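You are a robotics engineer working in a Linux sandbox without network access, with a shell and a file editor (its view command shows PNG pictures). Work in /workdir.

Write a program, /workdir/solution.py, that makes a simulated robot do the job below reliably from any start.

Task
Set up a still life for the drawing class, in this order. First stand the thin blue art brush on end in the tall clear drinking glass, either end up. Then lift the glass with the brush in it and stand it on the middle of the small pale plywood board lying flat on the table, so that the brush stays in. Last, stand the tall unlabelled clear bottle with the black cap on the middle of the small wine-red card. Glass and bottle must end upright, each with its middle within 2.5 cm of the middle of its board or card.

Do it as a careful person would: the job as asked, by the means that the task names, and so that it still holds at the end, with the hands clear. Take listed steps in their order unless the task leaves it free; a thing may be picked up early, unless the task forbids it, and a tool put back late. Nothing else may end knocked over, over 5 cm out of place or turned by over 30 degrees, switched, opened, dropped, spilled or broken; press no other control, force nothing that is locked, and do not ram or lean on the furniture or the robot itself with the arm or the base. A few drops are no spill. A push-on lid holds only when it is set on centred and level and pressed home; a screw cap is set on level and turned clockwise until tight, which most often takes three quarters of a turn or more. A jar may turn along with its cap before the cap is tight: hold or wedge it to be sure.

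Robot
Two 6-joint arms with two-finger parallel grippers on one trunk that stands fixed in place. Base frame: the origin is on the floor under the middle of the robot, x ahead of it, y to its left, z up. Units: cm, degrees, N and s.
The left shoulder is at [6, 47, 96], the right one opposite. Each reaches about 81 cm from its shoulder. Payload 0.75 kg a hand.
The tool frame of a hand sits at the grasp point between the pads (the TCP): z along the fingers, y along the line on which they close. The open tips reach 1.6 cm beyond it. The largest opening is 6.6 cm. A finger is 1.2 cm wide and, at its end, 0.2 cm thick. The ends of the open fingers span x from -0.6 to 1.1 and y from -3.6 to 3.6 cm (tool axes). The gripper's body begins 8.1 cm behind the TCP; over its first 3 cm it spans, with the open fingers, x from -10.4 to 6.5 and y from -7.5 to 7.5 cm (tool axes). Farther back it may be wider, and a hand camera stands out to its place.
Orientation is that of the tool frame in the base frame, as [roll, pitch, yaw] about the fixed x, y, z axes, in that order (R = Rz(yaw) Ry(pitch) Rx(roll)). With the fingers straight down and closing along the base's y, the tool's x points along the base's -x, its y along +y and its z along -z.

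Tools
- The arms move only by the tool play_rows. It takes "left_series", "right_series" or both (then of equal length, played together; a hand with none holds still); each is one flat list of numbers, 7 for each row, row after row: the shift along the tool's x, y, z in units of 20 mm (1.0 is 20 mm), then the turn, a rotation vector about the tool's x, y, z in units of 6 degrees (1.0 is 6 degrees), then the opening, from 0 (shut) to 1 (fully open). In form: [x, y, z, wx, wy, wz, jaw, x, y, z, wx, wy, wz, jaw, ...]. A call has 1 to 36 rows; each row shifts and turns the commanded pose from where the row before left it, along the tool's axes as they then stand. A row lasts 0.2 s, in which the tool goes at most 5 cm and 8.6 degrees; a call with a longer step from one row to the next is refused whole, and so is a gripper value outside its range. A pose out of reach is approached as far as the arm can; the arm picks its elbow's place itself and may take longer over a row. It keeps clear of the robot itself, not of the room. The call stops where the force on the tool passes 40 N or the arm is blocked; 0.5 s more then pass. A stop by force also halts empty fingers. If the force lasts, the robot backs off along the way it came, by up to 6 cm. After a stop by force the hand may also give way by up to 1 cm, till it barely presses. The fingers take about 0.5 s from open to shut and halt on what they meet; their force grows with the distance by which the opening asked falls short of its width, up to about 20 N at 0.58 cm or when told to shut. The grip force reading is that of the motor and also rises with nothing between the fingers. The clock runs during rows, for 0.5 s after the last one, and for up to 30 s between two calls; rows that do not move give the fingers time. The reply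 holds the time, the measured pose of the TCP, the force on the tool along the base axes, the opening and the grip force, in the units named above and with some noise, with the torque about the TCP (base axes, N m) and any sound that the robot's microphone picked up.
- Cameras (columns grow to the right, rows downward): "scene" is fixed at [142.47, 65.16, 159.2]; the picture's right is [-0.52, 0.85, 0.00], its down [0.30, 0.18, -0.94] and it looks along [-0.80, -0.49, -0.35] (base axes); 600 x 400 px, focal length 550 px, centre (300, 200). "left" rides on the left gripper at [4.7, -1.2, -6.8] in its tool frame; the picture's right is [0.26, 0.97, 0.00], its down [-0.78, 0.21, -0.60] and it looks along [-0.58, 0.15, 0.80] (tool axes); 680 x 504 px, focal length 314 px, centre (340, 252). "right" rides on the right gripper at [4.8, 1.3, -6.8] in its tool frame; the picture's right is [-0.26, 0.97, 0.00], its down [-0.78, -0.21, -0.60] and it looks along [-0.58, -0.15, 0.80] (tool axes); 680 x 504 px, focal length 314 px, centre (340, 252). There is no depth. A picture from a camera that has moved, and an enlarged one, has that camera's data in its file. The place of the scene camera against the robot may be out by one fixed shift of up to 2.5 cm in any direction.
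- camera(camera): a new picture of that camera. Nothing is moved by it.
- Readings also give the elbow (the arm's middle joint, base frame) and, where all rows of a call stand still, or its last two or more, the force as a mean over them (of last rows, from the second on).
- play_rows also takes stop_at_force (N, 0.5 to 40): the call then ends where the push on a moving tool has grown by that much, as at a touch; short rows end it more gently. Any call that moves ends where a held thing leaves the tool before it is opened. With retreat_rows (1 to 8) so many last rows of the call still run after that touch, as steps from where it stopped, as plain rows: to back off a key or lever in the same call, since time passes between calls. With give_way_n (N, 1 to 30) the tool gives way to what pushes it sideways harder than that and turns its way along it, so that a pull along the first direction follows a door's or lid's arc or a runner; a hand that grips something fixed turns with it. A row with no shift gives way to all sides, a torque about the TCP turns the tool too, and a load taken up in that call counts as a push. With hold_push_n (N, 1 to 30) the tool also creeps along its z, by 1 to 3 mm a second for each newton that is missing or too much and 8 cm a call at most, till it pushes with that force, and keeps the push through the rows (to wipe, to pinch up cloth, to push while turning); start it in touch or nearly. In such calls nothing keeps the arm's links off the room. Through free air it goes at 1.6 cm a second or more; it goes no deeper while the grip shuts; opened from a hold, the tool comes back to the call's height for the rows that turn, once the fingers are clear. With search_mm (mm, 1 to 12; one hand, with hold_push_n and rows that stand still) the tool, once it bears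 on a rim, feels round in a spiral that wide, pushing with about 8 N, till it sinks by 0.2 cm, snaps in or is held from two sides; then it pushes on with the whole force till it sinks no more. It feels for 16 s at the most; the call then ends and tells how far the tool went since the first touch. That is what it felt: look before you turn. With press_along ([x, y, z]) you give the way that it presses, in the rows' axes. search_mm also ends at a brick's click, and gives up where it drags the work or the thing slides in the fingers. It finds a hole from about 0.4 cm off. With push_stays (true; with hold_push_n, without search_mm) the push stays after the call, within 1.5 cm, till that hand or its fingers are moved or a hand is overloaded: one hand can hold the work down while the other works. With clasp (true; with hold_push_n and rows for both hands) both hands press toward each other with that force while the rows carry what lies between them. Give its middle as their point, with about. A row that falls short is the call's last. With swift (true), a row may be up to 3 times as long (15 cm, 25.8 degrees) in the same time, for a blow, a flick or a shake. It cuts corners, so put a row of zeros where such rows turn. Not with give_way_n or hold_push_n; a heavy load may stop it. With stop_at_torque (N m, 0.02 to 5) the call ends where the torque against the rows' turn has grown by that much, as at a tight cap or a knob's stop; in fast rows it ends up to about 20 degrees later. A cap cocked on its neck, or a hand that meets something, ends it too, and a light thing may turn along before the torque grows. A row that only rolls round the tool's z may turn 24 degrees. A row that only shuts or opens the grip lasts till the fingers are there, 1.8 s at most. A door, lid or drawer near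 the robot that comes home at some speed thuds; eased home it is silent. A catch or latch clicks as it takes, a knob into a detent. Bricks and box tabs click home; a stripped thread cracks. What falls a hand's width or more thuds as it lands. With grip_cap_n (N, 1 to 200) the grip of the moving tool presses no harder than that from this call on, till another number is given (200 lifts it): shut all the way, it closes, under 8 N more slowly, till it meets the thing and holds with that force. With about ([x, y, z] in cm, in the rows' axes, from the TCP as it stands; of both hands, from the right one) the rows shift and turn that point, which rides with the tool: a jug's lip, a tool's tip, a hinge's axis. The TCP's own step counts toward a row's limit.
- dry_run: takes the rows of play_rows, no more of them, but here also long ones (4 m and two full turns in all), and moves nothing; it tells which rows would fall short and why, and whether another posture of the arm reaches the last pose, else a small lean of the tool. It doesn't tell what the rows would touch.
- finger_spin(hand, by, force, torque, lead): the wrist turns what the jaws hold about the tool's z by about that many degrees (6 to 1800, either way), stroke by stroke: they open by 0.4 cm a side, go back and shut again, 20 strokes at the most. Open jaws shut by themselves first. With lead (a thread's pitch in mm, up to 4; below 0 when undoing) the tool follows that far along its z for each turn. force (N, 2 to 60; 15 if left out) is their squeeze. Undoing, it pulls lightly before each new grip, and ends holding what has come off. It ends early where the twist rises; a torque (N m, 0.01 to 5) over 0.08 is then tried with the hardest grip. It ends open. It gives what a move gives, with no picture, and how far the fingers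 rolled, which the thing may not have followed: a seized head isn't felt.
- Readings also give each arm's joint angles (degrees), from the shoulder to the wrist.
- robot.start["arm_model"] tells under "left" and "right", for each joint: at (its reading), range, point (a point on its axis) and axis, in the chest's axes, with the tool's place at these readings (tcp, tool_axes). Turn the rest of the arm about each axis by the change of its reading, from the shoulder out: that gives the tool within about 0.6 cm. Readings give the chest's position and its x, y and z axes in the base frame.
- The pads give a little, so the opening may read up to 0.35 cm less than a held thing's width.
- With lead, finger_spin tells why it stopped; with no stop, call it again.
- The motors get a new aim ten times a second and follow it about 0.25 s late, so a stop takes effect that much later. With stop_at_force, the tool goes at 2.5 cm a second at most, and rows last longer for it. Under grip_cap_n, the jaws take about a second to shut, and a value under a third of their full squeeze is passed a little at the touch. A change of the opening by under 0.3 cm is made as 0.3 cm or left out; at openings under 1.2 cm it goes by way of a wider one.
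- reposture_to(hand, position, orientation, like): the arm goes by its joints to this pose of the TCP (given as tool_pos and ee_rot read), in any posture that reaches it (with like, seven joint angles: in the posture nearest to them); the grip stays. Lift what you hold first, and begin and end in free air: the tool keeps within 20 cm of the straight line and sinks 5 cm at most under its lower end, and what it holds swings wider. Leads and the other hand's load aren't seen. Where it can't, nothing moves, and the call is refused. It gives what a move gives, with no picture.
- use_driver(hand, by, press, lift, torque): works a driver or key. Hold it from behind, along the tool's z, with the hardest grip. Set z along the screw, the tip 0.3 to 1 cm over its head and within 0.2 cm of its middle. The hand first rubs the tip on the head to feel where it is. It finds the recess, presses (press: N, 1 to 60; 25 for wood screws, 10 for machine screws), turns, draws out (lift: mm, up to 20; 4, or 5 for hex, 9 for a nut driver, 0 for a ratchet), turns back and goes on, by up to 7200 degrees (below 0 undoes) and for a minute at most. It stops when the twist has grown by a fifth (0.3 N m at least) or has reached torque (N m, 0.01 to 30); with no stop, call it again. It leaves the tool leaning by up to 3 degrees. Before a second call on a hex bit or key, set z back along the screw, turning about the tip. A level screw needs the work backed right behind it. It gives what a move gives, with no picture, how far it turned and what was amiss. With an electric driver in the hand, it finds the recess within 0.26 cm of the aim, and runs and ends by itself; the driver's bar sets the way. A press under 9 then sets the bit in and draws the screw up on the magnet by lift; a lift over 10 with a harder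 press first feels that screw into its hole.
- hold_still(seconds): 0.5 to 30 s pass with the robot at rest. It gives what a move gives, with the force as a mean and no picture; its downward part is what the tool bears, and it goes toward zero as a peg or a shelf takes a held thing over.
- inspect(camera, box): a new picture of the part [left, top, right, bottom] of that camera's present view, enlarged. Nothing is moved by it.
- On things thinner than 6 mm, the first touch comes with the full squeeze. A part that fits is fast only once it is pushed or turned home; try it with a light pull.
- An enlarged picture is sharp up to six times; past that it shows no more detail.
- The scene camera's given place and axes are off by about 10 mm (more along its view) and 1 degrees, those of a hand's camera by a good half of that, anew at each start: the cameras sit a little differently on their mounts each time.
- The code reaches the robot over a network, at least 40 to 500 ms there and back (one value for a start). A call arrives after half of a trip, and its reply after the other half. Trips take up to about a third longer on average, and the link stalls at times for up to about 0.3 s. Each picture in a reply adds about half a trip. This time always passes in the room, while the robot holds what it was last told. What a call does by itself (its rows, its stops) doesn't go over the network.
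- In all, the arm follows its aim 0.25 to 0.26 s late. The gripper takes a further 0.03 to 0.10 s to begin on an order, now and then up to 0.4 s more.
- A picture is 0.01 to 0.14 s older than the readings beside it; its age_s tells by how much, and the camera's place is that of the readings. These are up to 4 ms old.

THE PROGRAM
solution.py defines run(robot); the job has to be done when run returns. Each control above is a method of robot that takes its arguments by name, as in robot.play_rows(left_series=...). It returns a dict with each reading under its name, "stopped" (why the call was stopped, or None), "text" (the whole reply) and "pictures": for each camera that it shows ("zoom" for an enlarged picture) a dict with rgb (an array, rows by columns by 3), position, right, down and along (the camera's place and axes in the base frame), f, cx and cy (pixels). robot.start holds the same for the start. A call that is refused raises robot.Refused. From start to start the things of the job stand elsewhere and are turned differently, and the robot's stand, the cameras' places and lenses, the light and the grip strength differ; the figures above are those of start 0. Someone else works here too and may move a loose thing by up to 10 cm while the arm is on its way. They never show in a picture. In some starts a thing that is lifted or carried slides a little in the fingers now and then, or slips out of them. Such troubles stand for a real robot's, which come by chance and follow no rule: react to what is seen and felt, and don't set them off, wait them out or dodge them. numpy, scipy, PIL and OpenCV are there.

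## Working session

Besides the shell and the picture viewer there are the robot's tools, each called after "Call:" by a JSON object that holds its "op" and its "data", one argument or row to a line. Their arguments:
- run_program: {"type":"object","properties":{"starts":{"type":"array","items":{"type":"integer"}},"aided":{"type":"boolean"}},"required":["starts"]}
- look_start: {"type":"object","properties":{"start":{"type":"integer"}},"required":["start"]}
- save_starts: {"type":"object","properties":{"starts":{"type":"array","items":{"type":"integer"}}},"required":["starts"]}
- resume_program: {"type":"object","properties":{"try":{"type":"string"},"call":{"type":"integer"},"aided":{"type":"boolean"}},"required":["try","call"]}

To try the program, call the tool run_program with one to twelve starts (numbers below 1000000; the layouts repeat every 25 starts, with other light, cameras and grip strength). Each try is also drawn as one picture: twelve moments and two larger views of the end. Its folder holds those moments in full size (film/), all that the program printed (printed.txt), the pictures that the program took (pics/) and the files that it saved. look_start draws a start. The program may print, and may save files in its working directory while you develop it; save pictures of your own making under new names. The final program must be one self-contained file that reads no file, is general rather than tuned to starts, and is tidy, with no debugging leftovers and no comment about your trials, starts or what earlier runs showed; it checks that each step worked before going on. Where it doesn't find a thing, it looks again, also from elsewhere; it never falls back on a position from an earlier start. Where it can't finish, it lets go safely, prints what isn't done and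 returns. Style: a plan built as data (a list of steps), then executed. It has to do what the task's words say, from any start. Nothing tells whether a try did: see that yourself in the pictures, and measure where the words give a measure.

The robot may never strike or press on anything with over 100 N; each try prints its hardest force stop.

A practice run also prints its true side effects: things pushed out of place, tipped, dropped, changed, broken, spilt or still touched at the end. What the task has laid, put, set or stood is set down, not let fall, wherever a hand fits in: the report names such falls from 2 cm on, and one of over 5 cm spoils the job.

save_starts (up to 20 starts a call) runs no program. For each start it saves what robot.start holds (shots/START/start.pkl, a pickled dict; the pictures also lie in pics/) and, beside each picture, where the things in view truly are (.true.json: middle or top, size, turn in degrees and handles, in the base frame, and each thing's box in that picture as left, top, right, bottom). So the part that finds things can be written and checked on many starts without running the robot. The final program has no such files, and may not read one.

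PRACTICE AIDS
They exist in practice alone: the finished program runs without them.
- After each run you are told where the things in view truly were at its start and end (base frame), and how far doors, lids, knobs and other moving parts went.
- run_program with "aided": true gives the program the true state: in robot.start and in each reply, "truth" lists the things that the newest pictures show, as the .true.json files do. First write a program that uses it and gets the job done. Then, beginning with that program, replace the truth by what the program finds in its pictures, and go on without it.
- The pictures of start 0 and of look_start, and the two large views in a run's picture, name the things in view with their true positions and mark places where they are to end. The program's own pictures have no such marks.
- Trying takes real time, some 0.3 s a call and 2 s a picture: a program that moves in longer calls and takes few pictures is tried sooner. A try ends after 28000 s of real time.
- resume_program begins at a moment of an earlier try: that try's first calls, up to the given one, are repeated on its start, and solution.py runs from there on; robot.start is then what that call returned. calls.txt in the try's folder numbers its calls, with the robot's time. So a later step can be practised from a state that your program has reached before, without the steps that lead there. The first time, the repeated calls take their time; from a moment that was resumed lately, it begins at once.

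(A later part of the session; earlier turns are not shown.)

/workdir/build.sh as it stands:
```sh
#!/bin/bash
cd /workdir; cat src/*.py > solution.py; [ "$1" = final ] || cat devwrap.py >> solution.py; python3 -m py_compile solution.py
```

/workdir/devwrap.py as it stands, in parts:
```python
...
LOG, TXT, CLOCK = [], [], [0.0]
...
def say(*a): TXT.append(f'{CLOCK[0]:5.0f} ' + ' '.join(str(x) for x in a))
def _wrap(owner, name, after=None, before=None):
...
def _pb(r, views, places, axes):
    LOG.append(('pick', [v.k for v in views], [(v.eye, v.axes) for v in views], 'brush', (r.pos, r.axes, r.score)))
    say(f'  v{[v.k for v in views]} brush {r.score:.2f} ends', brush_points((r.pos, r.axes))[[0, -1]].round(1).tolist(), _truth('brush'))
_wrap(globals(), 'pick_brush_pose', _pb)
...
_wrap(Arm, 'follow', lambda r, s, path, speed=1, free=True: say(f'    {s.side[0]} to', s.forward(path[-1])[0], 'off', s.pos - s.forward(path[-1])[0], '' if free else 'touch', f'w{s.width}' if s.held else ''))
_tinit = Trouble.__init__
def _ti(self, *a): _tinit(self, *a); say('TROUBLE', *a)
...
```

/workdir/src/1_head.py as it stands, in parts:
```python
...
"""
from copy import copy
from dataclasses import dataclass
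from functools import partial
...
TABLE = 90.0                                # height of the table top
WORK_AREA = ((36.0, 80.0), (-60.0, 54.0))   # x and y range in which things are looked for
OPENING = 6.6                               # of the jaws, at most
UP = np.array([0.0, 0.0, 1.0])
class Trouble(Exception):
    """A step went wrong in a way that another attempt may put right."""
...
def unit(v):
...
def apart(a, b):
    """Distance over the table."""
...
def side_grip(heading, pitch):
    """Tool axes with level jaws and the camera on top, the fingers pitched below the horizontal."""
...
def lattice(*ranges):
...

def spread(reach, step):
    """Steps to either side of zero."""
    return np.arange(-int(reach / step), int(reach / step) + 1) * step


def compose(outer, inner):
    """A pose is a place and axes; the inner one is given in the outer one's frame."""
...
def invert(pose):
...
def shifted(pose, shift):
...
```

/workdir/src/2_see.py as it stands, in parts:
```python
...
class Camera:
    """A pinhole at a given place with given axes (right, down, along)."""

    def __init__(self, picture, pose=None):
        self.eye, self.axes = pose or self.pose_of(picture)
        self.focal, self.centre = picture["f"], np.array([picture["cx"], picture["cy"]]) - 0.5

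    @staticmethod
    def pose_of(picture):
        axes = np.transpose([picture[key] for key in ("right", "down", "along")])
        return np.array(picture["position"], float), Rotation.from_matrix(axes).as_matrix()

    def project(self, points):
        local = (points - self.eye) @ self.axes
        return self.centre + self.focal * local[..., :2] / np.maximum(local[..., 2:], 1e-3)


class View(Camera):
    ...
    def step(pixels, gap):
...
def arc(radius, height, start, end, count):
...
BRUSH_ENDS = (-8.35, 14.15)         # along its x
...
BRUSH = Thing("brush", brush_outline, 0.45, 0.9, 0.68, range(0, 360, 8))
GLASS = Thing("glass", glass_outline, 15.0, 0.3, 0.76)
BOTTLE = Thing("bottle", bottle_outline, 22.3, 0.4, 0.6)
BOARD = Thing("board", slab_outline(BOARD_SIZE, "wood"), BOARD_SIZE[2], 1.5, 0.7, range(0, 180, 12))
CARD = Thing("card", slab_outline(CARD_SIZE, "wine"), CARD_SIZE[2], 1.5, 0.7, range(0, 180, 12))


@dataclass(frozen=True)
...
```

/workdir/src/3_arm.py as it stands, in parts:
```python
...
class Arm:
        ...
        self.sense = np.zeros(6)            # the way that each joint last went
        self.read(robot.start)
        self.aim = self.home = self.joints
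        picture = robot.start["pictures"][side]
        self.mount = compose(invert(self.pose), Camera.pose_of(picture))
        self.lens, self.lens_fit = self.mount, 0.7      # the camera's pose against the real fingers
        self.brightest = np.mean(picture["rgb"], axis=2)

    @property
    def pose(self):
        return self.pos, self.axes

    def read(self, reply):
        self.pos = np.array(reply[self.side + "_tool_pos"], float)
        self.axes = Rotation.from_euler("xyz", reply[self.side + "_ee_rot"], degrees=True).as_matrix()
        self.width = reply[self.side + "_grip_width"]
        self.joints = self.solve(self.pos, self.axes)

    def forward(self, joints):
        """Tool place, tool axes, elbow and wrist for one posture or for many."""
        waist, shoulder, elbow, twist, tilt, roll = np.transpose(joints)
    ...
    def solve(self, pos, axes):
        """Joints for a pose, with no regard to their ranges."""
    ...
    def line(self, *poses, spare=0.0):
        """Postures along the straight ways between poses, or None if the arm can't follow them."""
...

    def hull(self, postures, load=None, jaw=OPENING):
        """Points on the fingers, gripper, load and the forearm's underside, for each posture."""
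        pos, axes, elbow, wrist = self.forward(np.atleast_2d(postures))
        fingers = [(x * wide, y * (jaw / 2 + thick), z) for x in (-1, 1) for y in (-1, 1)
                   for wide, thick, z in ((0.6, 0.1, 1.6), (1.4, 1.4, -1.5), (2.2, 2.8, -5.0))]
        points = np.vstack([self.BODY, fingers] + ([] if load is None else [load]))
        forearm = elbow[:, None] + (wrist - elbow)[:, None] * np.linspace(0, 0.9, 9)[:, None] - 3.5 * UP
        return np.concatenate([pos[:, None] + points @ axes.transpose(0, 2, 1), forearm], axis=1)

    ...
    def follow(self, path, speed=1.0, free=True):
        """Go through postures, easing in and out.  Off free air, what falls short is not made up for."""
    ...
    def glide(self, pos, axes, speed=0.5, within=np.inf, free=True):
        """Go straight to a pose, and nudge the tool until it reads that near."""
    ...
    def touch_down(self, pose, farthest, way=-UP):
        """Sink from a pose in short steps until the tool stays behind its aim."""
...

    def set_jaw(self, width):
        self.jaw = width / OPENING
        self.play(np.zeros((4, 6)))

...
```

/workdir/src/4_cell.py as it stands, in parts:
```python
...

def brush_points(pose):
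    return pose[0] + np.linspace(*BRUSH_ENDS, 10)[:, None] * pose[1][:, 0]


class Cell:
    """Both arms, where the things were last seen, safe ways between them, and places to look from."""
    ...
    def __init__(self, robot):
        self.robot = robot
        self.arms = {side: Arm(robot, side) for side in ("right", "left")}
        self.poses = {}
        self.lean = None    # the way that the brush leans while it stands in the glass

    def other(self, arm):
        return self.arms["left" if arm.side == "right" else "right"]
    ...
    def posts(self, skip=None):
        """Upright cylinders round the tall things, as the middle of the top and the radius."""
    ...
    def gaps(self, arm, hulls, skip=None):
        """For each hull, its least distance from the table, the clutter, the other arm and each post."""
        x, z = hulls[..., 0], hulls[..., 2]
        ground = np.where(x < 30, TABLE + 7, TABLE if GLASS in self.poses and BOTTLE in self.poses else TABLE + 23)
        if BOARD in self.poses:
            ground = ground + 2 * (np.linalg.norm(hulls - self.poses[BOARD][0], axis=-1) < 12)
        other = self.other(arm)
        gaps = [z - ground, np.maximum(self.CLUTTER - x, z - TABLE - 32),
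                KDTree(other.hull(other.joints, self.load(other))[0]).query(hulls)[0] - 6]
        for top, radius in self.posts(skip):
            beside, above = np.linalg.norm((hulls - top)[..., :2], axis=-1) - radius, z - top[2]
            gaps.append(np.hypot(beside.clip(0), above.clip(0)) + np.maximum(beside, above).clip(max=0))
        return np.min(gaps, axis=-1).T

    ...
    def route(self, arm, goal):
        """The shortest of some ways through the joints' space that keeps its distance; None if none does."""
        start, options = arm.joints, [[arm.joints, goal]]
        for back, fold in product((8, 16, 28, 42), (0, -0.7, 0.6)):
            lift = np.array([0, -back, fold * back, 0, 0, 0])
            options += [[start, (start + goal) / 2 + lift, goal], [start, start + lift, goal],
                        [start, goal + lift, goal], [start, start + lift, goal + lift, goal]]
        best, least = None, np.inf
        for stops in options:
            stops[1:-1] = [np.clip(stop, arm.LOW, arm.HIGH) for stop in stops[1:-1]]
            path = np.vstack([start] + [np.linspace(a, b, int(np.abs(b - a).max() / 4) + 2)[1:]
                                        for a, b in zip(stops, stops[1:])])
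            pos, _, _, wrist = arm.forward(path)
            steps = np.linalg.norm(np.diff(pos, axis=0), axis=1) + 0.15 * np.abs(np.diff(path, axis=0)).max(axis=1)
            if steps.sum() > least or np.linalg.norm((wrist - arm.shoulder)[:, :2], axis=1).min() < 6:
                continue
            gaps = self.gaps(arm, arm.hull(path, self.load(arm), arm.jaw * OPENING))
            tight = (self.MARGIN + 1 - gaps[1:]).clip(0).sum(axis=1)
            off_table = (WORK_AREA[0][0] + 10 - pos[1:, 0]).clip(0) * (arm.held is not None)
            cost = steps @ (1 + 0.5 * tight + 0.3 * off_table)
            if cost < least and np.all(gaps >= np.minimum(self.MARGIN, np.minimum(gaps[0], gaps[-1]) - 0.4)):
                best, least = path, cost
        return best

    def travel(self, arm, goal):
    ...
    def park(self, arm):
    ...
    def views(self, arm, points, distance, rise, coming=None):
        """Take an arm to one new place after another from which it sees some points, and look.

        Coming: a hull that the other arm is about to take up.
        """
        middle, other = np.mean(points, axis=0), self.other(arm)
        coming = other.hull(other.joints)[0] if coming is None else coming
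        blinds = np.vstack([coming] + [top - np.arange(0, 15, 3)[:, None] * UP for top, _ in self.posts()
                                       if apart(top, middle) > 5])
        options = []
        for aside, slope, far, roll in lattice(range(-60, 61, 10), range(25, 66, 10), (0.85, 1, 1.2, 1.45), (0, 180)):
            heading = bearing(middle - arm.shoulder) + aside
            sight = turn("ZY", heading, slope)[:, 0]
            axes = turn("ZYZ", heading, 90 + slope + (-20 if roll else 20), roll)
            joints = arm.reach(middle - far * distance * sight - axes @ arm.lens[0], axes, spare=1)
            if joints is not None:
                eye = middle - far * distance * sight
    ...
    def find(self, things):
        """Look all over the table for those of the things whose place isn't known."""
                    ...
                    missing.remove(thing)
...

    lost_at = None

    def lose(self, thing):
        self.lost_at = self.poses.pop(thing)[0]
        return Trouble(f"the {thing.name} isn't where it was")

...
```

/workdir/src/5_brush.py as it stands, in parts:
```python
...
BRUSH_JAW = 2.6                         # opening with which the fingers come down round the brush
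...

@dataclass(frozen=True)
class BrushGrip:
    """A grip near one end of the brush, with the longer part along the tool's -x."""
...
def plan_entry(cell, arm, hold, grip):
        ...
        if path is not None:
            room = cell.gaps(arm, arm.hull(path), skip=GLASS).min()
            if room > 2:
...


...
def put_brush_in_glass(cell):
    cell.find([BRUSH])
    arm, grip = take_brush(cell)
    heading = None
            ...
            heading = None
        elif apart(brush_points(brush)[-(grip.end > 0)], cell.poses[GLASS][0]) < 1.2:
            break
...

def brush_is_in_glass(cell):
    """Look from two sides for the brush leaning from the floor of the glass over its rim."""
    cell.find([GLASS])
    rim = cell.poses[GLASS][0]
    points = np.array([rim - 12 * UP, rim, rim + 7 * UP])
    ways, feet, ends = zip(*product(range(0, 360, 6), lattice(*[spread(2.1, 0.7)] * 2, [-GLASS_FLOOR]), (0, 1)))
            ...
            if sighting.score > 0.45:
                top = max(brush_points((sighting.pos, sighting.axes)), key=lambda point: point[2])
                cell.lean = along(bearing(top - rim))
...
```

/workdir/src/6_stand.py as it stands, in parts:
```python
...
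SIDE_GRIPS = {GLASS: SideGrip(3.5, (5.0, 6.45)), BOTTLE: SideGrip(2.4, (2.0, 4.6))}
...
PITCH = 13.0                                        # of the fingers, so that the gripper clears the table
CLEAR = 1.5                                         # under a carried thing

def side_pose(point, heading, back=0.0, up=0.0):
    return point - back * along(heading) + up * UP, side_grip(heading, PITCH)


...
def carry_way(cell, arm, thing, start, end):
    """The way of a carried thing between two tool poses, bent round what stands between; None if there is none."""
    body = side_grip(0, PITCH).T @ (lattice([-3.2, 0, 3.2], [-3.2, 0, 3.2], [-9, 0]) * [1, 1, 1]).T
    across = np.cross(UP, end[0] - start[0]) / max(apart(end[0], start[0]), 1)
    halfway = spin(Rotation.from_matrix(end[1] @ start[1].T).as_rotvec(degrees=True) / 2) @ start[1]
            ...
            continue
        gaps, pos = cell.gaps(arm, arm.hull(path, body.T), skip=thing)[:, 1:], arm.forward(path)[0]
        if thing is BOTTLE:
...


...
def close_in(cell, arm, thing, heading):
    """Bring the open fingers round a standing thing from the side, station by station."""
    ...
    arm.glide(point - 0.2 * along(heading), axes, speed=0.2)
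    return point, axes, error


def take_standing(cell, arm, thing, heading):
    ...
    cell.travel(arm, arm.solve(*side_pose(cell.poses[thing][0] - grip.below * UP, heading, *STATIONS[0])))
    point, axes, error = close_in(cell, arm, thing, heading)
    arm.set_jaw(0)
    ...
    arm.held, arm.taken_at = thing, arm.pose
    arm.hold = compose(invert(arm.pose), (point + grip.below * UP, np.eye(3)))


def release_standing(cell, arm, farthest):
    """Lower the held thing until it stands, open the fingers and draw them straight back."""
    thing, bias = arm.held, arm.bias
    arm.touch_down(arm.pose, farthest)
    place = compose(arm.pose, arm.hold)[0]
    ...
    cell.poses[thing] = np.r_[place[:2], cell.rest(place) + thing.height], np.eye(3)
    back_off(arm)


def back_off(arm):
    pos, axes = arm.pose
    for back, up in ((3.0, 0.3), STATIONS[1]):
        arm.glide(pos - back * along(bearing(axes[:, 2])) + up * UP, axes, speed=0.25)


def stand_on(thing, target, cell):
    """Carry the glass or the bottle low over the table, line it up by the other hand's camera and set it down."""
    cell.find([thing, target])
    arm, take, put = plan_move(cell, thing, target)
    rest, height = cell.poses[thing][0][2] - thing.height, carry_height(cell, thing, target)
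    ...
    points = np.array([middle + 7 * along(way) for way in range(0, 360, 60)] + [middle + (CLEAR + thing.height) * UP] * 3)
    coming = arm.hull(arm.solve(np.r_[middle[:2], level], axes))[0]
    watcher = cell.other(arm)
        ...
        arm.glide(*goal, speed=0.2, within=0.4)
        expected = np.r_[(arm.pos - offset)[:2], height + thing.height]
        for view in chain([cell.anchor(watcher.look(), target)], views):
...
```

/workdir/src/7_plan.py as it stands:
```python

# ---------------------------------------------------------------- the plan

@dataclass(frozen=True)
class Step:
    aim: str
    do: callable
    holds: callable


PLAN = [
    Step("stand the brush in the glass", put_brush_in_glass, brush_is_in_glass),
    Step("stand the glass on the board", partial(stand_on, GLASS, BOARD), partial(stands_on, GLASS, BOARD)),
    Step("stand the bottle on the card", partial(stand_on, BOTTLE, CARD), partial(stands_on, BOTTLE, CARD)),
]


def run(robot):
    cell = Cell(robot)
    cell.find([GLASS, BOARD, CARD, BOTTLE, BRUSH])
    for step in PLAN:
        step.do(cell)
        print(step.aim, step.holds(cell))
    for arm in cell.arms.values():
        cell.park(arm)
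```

View /workdir/v/a.png

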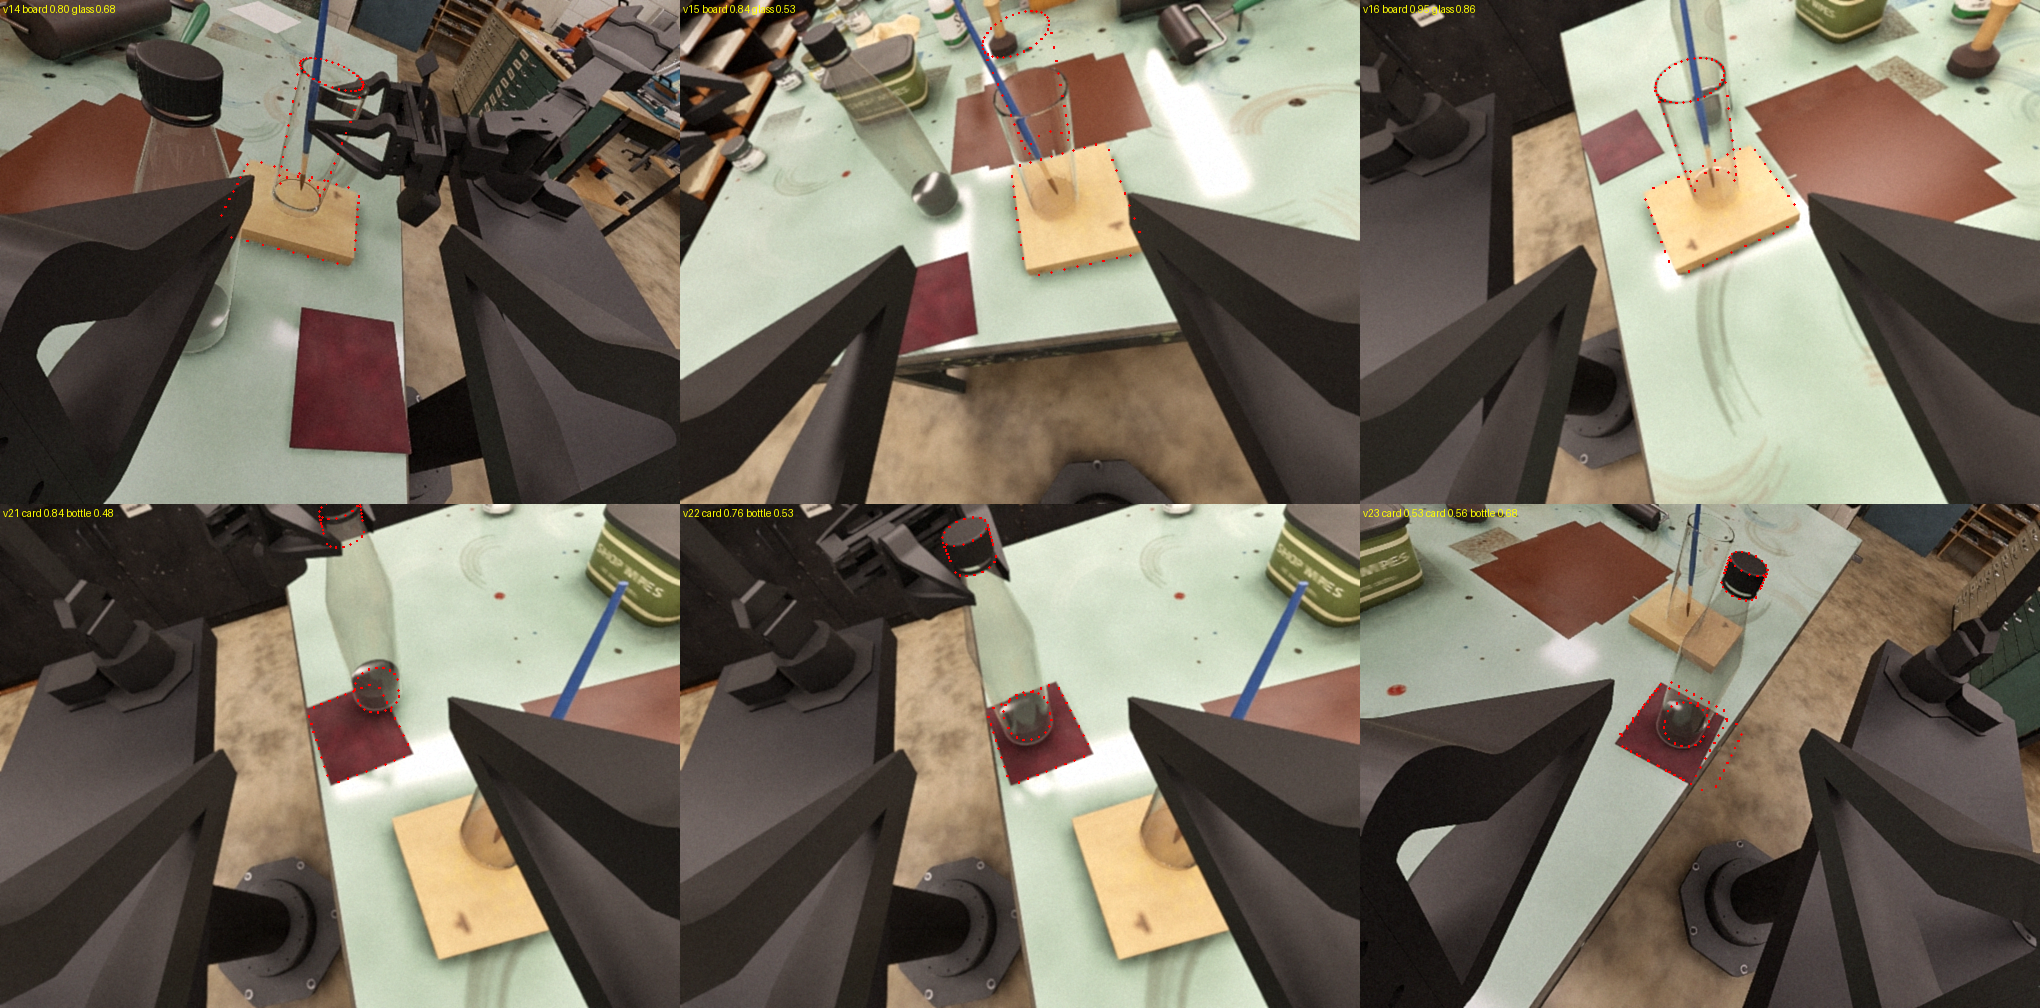

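```bash
cd /workdir && python3 - <<'EOF'
p='src/4_cell.py'; s=open(p).read()
s=s.replace('''        self.lean = None    # the way that the brush leans while it stands in the glass
''','''        self.lean = None        # the way that the brush leans while it stands in the glass
        self.lost_at = None     # where the search for a missing thing begins
''')
s=s.replace('''    lost_at = None

''','')
s=s.replace('''        x, z = hulls[..., 0], hulls[..., 2]
        ground = np.where(x < 30, TABLE + 7, TABLE if GLASS in self.poses and BOTTLE in self.poses else TABLE + 23)
''','''        x, z = hulls[..., 0], hulls[..., 2]
        located = {*self.poses, *(each.held for each in self.arms.values())}
        ground = np.where(x < 30, TABLE + 7, TABLE if {GLASS, BOTTLE} <= located else TABLE + 23)
''')
s=s.replace("KDTree(other.hull(other.joints, self.load(other))[0])","KDTree(other.hull(other.joints)[0])")
s=s.replace('''    @staticmethod
    def load(arm):
        return brush_points(arm.hold) if arm.held is BRUSH else None

''','')
s=s.replace("arm.hull(path, self.load(arm), arm.jaw * OPENING)","arm.hull(path, arm.jaw * OPENING)")
s=s.replace('''        self.lost_at = self.poses.pop(thing)[0]
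''','''        self.lost_at = self.poses.pop(thing, (self.lost_at,))[0]
''')
s=s.replace('''def brush_points(pose):
    return pose[0] + np.linspace(*BRUSH_ENDS, 10)[:, None] * pose[1][:, 0]


''','')
open(p,'w').write(s)

p='src/2_see.py'; s=open(p).read()
s=s.replace('''@dataclass(frozen=True)
class Sighting:''','''def body(thing, pose):
    """Points on a thing that can be carried; those of the glass leave room for the brush in it."""
    if thing is BRUSH:
        return pose[0] + np.linspace(*BRUSH_ENDS, 10)[:, None] * pose[1][:, 0]
    rings = [(3.2, -14), (3.2, -7), (3.2, 0), (4.4, 8)] if thing is GLASS else [(3.2, -21), (3.2, -15), (3.2, -9)]
    return pose[0] + np.vstack([arc(*ring, 0, 315, 8) for ring in rings]) @ pose[1].T


@dataclass(frozen=True)
class Sighting:''')
open(p,'w').write(s)

p='src/3_arm.py'; s=open(p).read()
s=s.replace("def hull(self, postures, load=None, jaw=OPENING):","def hull(self, postures, jaw=OPENING, load=None):")
s=s.replace('''        points = np.vstack([self.BODY, fingers] + ([] if load is None else [load]))
''','''        load = load or (self.held and (self.held, self.hold))
        points = np.vstack([self.BODY, fingers] + ([body(*load)] if load else []))
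''')
s=s.replace('''    def set_jaw(self, width):''','''    def withdraw(self):
        """Draw the empty fingers straight back and then up, as far as the arm goes."""
        for way, lengths in ((-self.axes[:, 2], (4, 2)), (unit(0.3 * UP - self.axes[:, 2]), (6, 3)), (UP, (12, 8, 4))):
            for length in lengths:
                path = self.line(self.pose, shifted(self.pose, length * way))
                if path is not None:
                    self.follow(path, 0.3)
                    break

    def set_jaw(self, width):''')
open(p,'w').write(s)

p='src/5_brush.py'; s=open(p).read()
s=s.replace("brush_points(brush)","body(BRUSH, brush)").replace("brush_points((sighting.pos, sighting.axes))","body(BRUSH, (sighting.pos, sighting.axes))")
s=s.replace('''            room = cell.gaps(arm, arm.hull(path), skip=GLASS).min()''','''            room = cell.gaps(arm, arm.hull(path), skip=GLASS)[:, 1:].min()''')
s=s.replace('''    cell.find([BRUSH])
    arm, grip''','''    cell.find(THINGS)
    arm, grip''')
s=s.replace('''    cell.find([GLASS])
    rim = cell.poses[GLASS][0]
    points = np.array([rim - 12''','''    if BRUSH in cell.poses:
        return False
    cell.find([GLASS])
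    rim = cell.poses[GLASS][0]
    points = np.array([rim - 12''')
s=s.replace('''def brush_is_in_glass(cell):''','''def put_brush_back(cell, arm):
    """Lay the held brush down where it was taken."""
    tip = min(body(BRUSH, compose(arm.pose, arm.hold))[:, 2])
    if GLASS in cell.poses and apart(arm.pos, cell.poses[GLASS][0]) < 8:
        arm.glide(*shifted(arm.pose, max(0.5, cell.poses[GLASS][0][2] + 3 - tip) * UP), speed=0.3)
    cell.travel(arm, arm.solve(*shifted(arm.taken_at, 8 * UP)))
    above = shifted(arm.taken_at, 2 * UP)
    arm.glide(*above, speed=0.3)
    arm.touch_down(above, 5.0)
    arm.set_jaw(BRUSH_JAW)
    arm.held, cell.lost_at = None, arm.pos


def brush_is_in_glass(cell):''')
open(p,'w').write(s)
p='src/2_see.py'; s=open(p).read()
s=s.replace('''CARD_SIZE[2], 1.5, 0.7, range(0, 180, 12))
''','''CARD_SIZE[2], 1.5, 0.7, range(0, 180, 12))
THINGS = [BOARD, CARD, GLASS, BOTTLE, BRUSH]
''')
open(p,'w').write(s)

p='src/6_stand.py'; s=open(p).read()
s=s.replace('''    body = side_grip(0, PITCH).T @ (lattice([-3.2, 0, 3.2], [-3.2, 0, 3.2], [-9, 0]) * [1, 1, 1]).T
''','''    load = thing, compose(invert(start), (start[0] + SIDE_GRIPS[thing].below * UP, np.eye(3)))
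''')
s=s.replace("arm.hull(path, body.T)","arm.hull(path, load=load)")
s=s.replace('''    return point, axes, error
''','''    return point
''').replace("point, axes, error = close_in(","point = close_in(")
s=s.replace('''    arm.hold = compose(invert(arm.pose), (point + grip.below * UP, np.eye(3)))
''','''    arm.hold = compose(invert(arm.pose), (point + grip.below * UP, np.eye(3)))
    del cell.poses[thing]
''')
s=s.replace("    thing, bias = arm.held, arm.bias\n","    thing = arm.held\n")
s=s.replace('''    back_off(arm)


def back_off(arm):
    pos, axes = arm.pose
''','''    pos, axes = arm.pose
''')
s=s.replace('''def stand_on(thing, target, cell):''','''def put_standing_back(cell, arm):
    """Set the held glass or bottle down where it was taken."""
    pos, axes = arm.taken_at
    path = carry_way(cell, arm, arm.held, arm.pose, (np.r_[pos[:2], arm.pos[2]], axes))
    if path is not None:
        arm.follow(path, 0.3)
    release_standing(cell, arm, 8.0)


def stand_on(thing, target, cell):''')
s=s.replace("    cell.find([thing, target])\n    arm, take, put","    cell.find([BOARD, CARD, GLASS, BOTTLE])\n    arm, take, put")
s=s.replace("expected = np.r_[(arm.pos - offset)[:2], height + thing.height]","expected = np.r_[(arm.pos - offset)[:2], height + thing.height + arm.pos[2] - level]")
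s=s.replace("CLEAR = 1.5 ","CLEAR = 1.8 ")
open(p,'w').write(s)

open('src/7_plan.py','w').write('''

# ---------------------------------------------------------------- the plan

@dataclass(frozen=True)
class Step:
    aim: str
    do: callable
    holds: callable


PLAN = [
    Step("stand the brush in the glass", put_brush_in_glass, brush_is_in_glass),
    Step("stand the glass on the board", partial(stand_on, GLASS, BOARD), partial(stands_on, GLASS, BOARD)),
    Step("stand the bottle on the card", partial(stand_on, BOTTLE, CARD), partial(stands_on, BOTTLE, CARD)),
]
ATTEMPTS = 5    # at each step


def let_go(cell, arm):
    """Put back what a hand still holds, and get its open fingers away from the things."""
    if arm.held:
        arm.set_jaw(0)
        if arm.width < 0.15:
            arm.held, cell.lost_at = None, arm.pos
        else:
            (put_brush_back if arm.held is BRUSH else put_standing_back)(cell, arm)
    if arm.pos[0] > WORK_AREA[0][0] - 6 and arm.pos[2] < TABLE + 24:
        if arm.jaw < BRUSH_JAW / OPENING:
            arm.set_jaw(BRUSH_JAW if arm.pos[2] < TABLE + 6 else OPENING)
        arm.withdraw()
    if arm.jaw < 1:
        arm.set_jaw(OPENING)


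def guarded(action, cell):
    """An action's result; after a trouble, None, with the hands free again."""
    troubles = (Trouble, cell.robot.Refused)
    try:
        return action(cell)
    except troubles as trouble:
        print(f"Trouble: {trouble}.")
    for arm, _ in product(cell.arms.values(), range(3)):
        with suppress(*troubles):
            let_go(cell, arm)
    return None


def park_arms(cell):
    for arm in cell.arms.values():
        cell.park(arm)


def run(robot):
    """Work at the first step that doesn't hold; after each attempt, check it and all steps before it."""
    cell, done, attempts = Cell(robot), 0, [0] * len(PLAN)
    while done < len(PLAN) and attempts[done] < ATTEMPTS:
        attempts[done] += 1
        guarded(PLAN[done].do, cell)
        done = next((k for k, step in enumerate(PLAN[:done + 1]) if not guarded(step.holds, cell)), done + 1)
    guarded(park_arms, cell)
    print("Not done: " + "; ".join(step.aim for step in PLAN[done:]) + "." if PLAN[done:] else "Done.")
''')
s=open('src/7_plan.py').read()
s=s.replace('''    for arm, _ in product(cell.arms.values(), range(3)):
        with suppress(*troubles):
            let_go(cell, arm)
''','''    for arm in cell.arms.values():
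        for _ in range(3):
            with suppress(*troubles):
                let_go(cell, arm)
                break
''')
open('src/7_plan.py','w').write(s)
p='src/1_head.py'; s=open(p).read()
s=s.replace("from copy import copy\n","from contextlib import suppress\nfrom copy import copy\n").replace("float)\n\n\n\n\ndef spread","float)\n\n\ndef spread")
open(p,'w').write(s)
p='devwrap.py'; s=open(p).read()
s=s.replace("brush_points((r.pos, r.axes))","body(BRUSH, (r.pos, r.axes))")
s=s.replace("_tinit = Trouble.__init__","""def _check(step):
    def holds(cell):
        say('CHECK', step.aim); r = step.holds(cell); say('  ->', r); LOG.append(('check', step.aim, r)); return r
    def do(cell):
        say('DO', step.aim); LOG.append(('do', step.aim)); return step.do(cell)
    return Step(step.aim, do, holds)
PLAN = [_check(step) for step in PLAN]
_wrap(Arm, 'look', lambda r, s: LOG.append(('state', r.k, s.side, {a.side: (a.pose, a.held and a.held.name, a.hold, a.taken_at, a.width) for a in CELL[0].arms.values()}, {t.name: p for t, p in CELL[0].poses.items()})))
CELL = [None]
_wrap(Cell, '__init__', lambda r, s, robot: CELL.__setitem__(0, s))
_tinit = Trouble.__init__""")
open(p,'w').write(s)
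EOF
grep -n "brush_points" src/*.py; ./build.sh; OMP_NUM_THREADS=1 python3 p1.py | cut -c1-40,110-250 | head -8
```

```text
0 brush [ 63.4  -30.19] 131 glass [ 45.2 0.79 room 3.6 entry 0.02 58 t0.9 | r -2 5 t0.1 | l -67 -68 t0.1
1 brush [ 63.11 -24.23] -154 glass [ 44.0.33 room 3.1 entry 0.02 66 t0.5 | r 69 72 t0.1 | l -48 -60 t0.1
2 brush [ 63.05 -23.5 ] -144 glass [ 43.0.60 room 3.2 entry 0.02 54 t0.6 | r -6 11 t0.1 | l -6 -6 t0.0
3 brush [ 63.91 -32.95] -150 glass [ 45. 0.00 room 5.3 entry 0.02 61 t0.6 | r 1 12 t0.1 | l -51 -69 t0.1
4 brush [ 62.25 -32.42] 53 glass [ 55.5 05 room 11.4 entry 0.35 57 t0.5 | r 68 69 t0.1 | l -49 -51 t0.1
5 brush [ 68.13 -28.45] 129 glass [ 52.70.86 room 4.0 entry 0.02 70 t0.5 | r 66 64 t0.0 | l -51 -57 t0.1
6 brush [ 61.78 -22.68] -133 glass [ 46.n 0.00 room 2.5 entry 0.02 61 t0.6 | r 1 9 t0.1 | l -61 -68 t0.1
7 brush [ 57.62 -37.45] -7 glass [ 48.7 00 room 6.2 entry 0.02 65 t0.6 | r 5 8 t0.1 | l -8 -5 t0.1
```

```bash
cd /workdir && python3 - <<'EOF'
p='src/3_arm.py'; s=open(p).read()
s=s.replace("def hull(self, postures, jaw=OPENING, load=None):","def hull(self, postures, jaw=OPENING, load=()):")
s=s.replace('''        load = load or (self.held and (self.held, self.hold))
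        points = np.vstack([self.BODY, fingers] + ([body(*load)] if load else []))
''','''        points = np.vstack([self.BODY, fingers, *load])
''')
s=s.replace('''    def read(self, reply):''','''    @property
    def load(self):
        return body(self.held, self.hold) if self.held else ()

    def read(self, reply):''')
open(p,'w').write(s)
p='src/4_cell.py'; s=open(p).read()
s=s.replace("KDTree(other.hull(other.joints)[0])","KDTree(other.hull(other.joints, load=other.load)[0])")
s=s.replace("arm.hull(path, arm.jaw * OPENING)","arm.hull(path, arm.jaw * OPENING, arm.load)")
open(p,'w').write(s)
p='src/5_brush.py'; s=open(p).read()
s=s.replace("skip=GLASS)[:, 1:].min()","skip=GLASS).min()")
open(p,'w').write(s)
p='src/6_stand.py'; s=open(p).read()
s=s.replace("load = thing, compose(invert(start), (start[0] + SIDE_GRIPS[thing].below * UP, np.eye(3)))","load = body(thing, compose(invert(start), (start[0] + SIDE_GRIPS[thing].below * UP, np.eye(3))))")
s=s.replace("coming = arm.hull(arm.solve(np.r_[middle[:2], level], axes))[0]","coming = arm.hull(arm.solve(np.r_[middle[:2], level], axes), load=arm.load)[0]")
open(p,'w').write(s)
p='src/4_cell.py'; s=open(p).read()
s=s.replace('''        blinds = np.vstack([coming] + [top - np.arange(0, 15, 3)[:, None] * UP for top, _ in self.posts()
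                                       if apart(top, middle) > 5])
''','''        blinds = np.vstack([coming] + [top - np.arange(0, 21, 3)[:, None] * UP for top, _ in self.posts()])
        blinds = blinds[np.linalg.norm((blinds - middle)[:, :2], axis=1) > 5]
''')
open(p,'w').write(s)
EOF
./build.sh
```

```text
(no output)
```

Call:
{"op": "run_program", "data": {
  "starts": [1,2,3,4,5,6],
  "aided": true
}}

```text
start 1: the program ran to its end; ended at 506 s after 203 calls; force stops 0; side effects: none; picture: runs/012_start1/film.png
truly, at the start (base frame, cm): art brush middle [60.5, -25.5, 90.5], turned -154.0 degrees; tall glass middle [44.5, -21.1, 97.5], turned 18.0 degrees; rough plywood blank middle [54.8, 0.5, 90.9], turned -9.0 degrees; drawing ink bottle middle [67.5, 33.1, 101.4], turned 115.0 degrees; book cover board middle [44.8, 22.9, 90.1], turned -2.0 degrees; lid middle [67.5, 33.1, 112.3], turned 115.0 degrees
truly, at the end (base frame, cm): art brush middle [54.5, 0.2, 103.8], turned 126.0 degrees; tall glass middle [54.9, -1.1, 99.3], turned 55.0 degrees; rough plywood blank middle [54.8, 0.5, 90.9], turned -9.0 degrees; drawing ink bottle middle [67.5, 33.1, 101.4], turned 115.0 degrees; book cover board middle [44.8, 22.9, 90.1], turned -2.0 degrees; lid middle [67.5, 33.1, 112.3], turned 115.0 degrees
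truly, parts that move: lino brayer roller turns from 0 (shut) to 360 (open) degrees: -4 at the start, -4 to -4 on the way, -4 at the end; wide brayer roller turns from 0 (shut) to 360 (open) degrees: -1.5 at the start, -1.5 to -1.5 on the way, -1.5 at the end
Trouble: the right arm was stopped: stopped in row 8 (right hand): the held thing left the tool; the commanded pose is now the measured one.
Trouble: the glass isn't where it was.
Trouble: the glass isn't where it was.
Trouble: the hand won't line up with the glass.
Trouble: the glass isn't where it was.
Not done: stand the glass on the board; stand the bottle on the card.

start 2: the program ran to its end; ended at 394 s after 182 calls; force stops 0; side effects: none; picture: runs/012_start2/film.png
truly, at the start (base frame, cm): art brush middle [60.7, -25.2, 90.5], turned -144.0 degrees; tall glass middle [43.6, -31.9, 97.5], turned 156.0 degrees; rough plywood blank middle [48.1, -3.9, 90.9], turned -18.0 degrees; drawing ink bottle middle [71.4, 13.3, 101.4], turned 67.0 degrees; book cover board middle [45.8, 12.5, 90.1], turned -72.0 degrees
truly, at the end (base frame, cm): art brush middle [48.5, -2.1, 103.9], turned 91.0 degrees; tall glass middle [48.4, -3.3, 99.3], turned -173.0 degrees; rough plywood blank middle [48.1, -3.9, 90.9], turned -18.0 degrees; drawing ink bottle middle [71.4, 13.3, 101.4], turned 67.0 degrees; book cover board middle [45.8, 12.5, 90.1], turned -72.0 degrees
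truly, parts that move: lino brayer roller turns from 0 (shut) to 360 (open) degrees: -4 at the start, -4 to -4 on the way, -4 at the end; wide brayer roller turns from 0 (shut) to 360 (open) degrees: -1.5 at the start, -1.5 to -1.5 on the way, -1.5 at the end
Trouble: the left arm has no clear way.
Trouble: the glass isn't where it was.
Trouble: no hand can bring the bottle to the card.
Trouble: no hand can bring the bottle to the card.
Trouble: no hand can bring the bottle to the card.
Trouble: no hand can bring the bottle to the card.
Trouble: no hand can bring the bottle to the card.
Not done: stand the bottle on the card.

start 3: the program ran to its end; ended at 349 s after 140 calls; force stops 0; side effects: none; picture: runs/012_start3/film.png
truly, at the start (base frame, cm): art brush middle [61.4, -34.4, 90.5], turned -150.0 degrees; tall glass middle [45.2, -25.3, 97.5], turned 141.0 degrees; rough plywood blank middle [46.2, -4.4, 90.9], turned 92.0 degrees; drawing ink bottle middle [63.5, 30.5, 101.4], turned -49.0 degrees; book cover board middle [44.1, 14.0, 90.1], turned 178.0 degrees; lid middle [63.5, 30.5, 112.3], turned -49.0 degrees
truly, at the end (base frame, cm): art brush middle [44.2, -3.0, 103.9], turned 114.0 degrees; tall glass middle [44.9, -4.0, 99.3], turned -177.0 degrees; rough plywood blank middle [46.2, -4.4, 90.9], turned 92.0 degrees; drawing ink bottle middle [44.6, 15.5, 101.7], turned -66.0 degrees; book cover board middle [44.1, 14.0, 90.1], turned 178.0 degrees; lid middle [44.6, 15.5, 112.6], turned -66.0 degrees
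truly, parts that move: lino brayer roller turns from 0 (shut) to 360 (open) degrees: -4 at the start, -4 to -4 on the way, -4 at the end; wide brayer roller turns from 0 (shut) to 360 (open) degrees: -1.5 at the start, -1.5 to -1.5 on the way, -1.5 at the end; soap spray bottle trigger turns from 0 (shut) to 20 (open) degrees: -0 at the start, -0 to -0 on the way, -0 at the end
Done.

start 4: the program ran to its end; ended at 345 s after 153 calls; force stops 0; side effects: none; picture: runs/012_start4/film.png
truly, at the start (base frame, cm): art brush middle [64.0, -30.1, 90.5], turned 53.0 degrees; tall glass middle [55.5, -14.7, 97.5], turned -132.0 degrees; rough plywood blank middle [53.5, 6.3, 90.9], turned 67.0 degrees; drawing ink bottle middle [58.7, 34.3, 101.4], turned 12.0 degrees; book cover board middle [46.5, 29.8, 90.1], turned 3.0 degrees; lid middle [58.7, 34.3, 112.3], turned 12.0 degrees
truly, at the end (base frame, cm): art brush middle [54.2, 4.7, 104.3], turned 126.0 degrees; tall glass middle [53.3, 6.5, 99.3], turned -139.0 degrees; rough plywood blank middle [53.5, 6.3, 90.9], turned 67.0 degrees; drawing ink bottle middle [46.9, 30.2, 101.7], turned 10.0 degrees; book cover board middle [46.5, 29.8, 90.1], turned 3.0 degrees; lid middle [46.9, 30.2, 112.6], turned 10.0 degrees
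truly, parts that move: lino brayer roller turns from 0 (shut) to 360 (open) degrees: -4 at the start, -4 to -4 on the way, -4 at the end; wide brayer roller turns from 0 (shut) to 360 (open) degrees: -1.5 at the start, -1.5 to -1.5 on the way, -1.5 at the end
Trouble: the brush isn't where it was.
Trouble: found no steady way to the brush.
Done.

start 5: the program ran to its end; ended at 519 s after 226 calls; force stops 0; side effects: none; picture: runs/012_start5/film.png
truly, at the start (base frame, cm): art brush middle [66.3, -26.2, 90.5], turned 129.0 degrees; tall glass middle [52.7, -10.8, 97.5], turned 90.0 degrees; rough plywood blank middle [59.3, 2.6, 90.9], turned 10.0 degrees; drawing ink bottle middle [69.3, 20.7, 101.4], turned -164.0 degrees; book cover board middle [53.9, 21.0, 90.1], turned 104.0 degrees
truly, at the end (base frame, cm): art brush middle [58.4, 2.8, 104.2], turned 117.0 degrees; tall glass middle [59.0, 1.1, 99.3], turned 110.0 degrees; rough plywood blank middle [59.3, 2.6, 90.9], turned 10.0 degrees; drawing ink bottle middle [53.8, 21.1, 101.7], turned -170.0 degrees; book cover board middle [53.9, 21.0, 90.1], turned 104.0 degrees; lid middle [53.8, 21.1, 112.6], turned -170.0 degrees
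truly, parts that move: lino brayer roller turns from 0 (shut) to 360 (open) degrees: -4 at the start, -4 to -4 on the way, -4 at the end; wide brayer roller turns from 0 (shut) to 360 (open) degrees: -1.5 at the start, -1.5 to -1.5 on the way, -1.5 at the end; soap spray bottle trigger turns from 0 (shut) to 20 (open) degrees: -0 at the start, -0 to -0 on the way, -0 at the end
Trouble: the right arm can't get to [ 63. -23. 100.].
Trouble: the right arm can't get to [ 62. -21. 100.].
Trouble: the right arm can't get to [ 64. -23. 100.].
Done.

start 6: the program ran to its end; ended at 468 s after 209 calls; force stops 0; side effects: none; picture: runs/012_start6/film.png
truly, at the start (base frame, cm): art brush middle [59.8, -24.8, 90.5], turned -133.0 degrees; tall glass middle [46.0, -25.1, 97.5], turned -56.0 degrees; rough plywood blank middle [52.5, -2.6, 90.9], turned 31.0 degrees; drawing ink bottle middle [54.1, 23.1, 101.4], turned -84.0 degrees; book cover board middle [47.0, 13.2, 90.1], turned -90.0 degrees; lid middle [54.1, 23.1, 112.3], turned -84.0 degrees
truly, at the end (base frame, cm): art brush middle [52.9, -2.2, 103.8], turned 68.0 degrees; tall glass middle [52.3, -3.4, 99.3], turned -63.0 degrees; rough plywood blank middle [52.5, -2.6, 90.9], turned 31.0 degrees; drawing ink bottle middle [46.8, 12.9, 101.7], turned -86.0 degrees; book cover board middle [47.0, 13.2, 90.1], turned -90.0 degrees; lid middle [46.8, 12.9, 112.6], turned -86.0 degrees
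truly, parts that move: lino brayer roller turns from 0 (shut) to 360 (open) degrees: -4 at the start, -4 to -4 on the way, -4 at the end; wide brayer roller turns from 0 (shut) to 360 (open) degrees: -1.5 at the start, -1.5 to -1.5 on the way, -1.5 at the end
Trouble: the right arm was stopped: stopped in row 8 (right hand): the held thing left the tool; the commanded pose is now the measured one.
Trouble: the right arm was stopped: stopped in row 7 (right hand): the held thing left the tool; the commanded pose is now the measured one.
Trouble: the left arm has no clear way.
Done.
```

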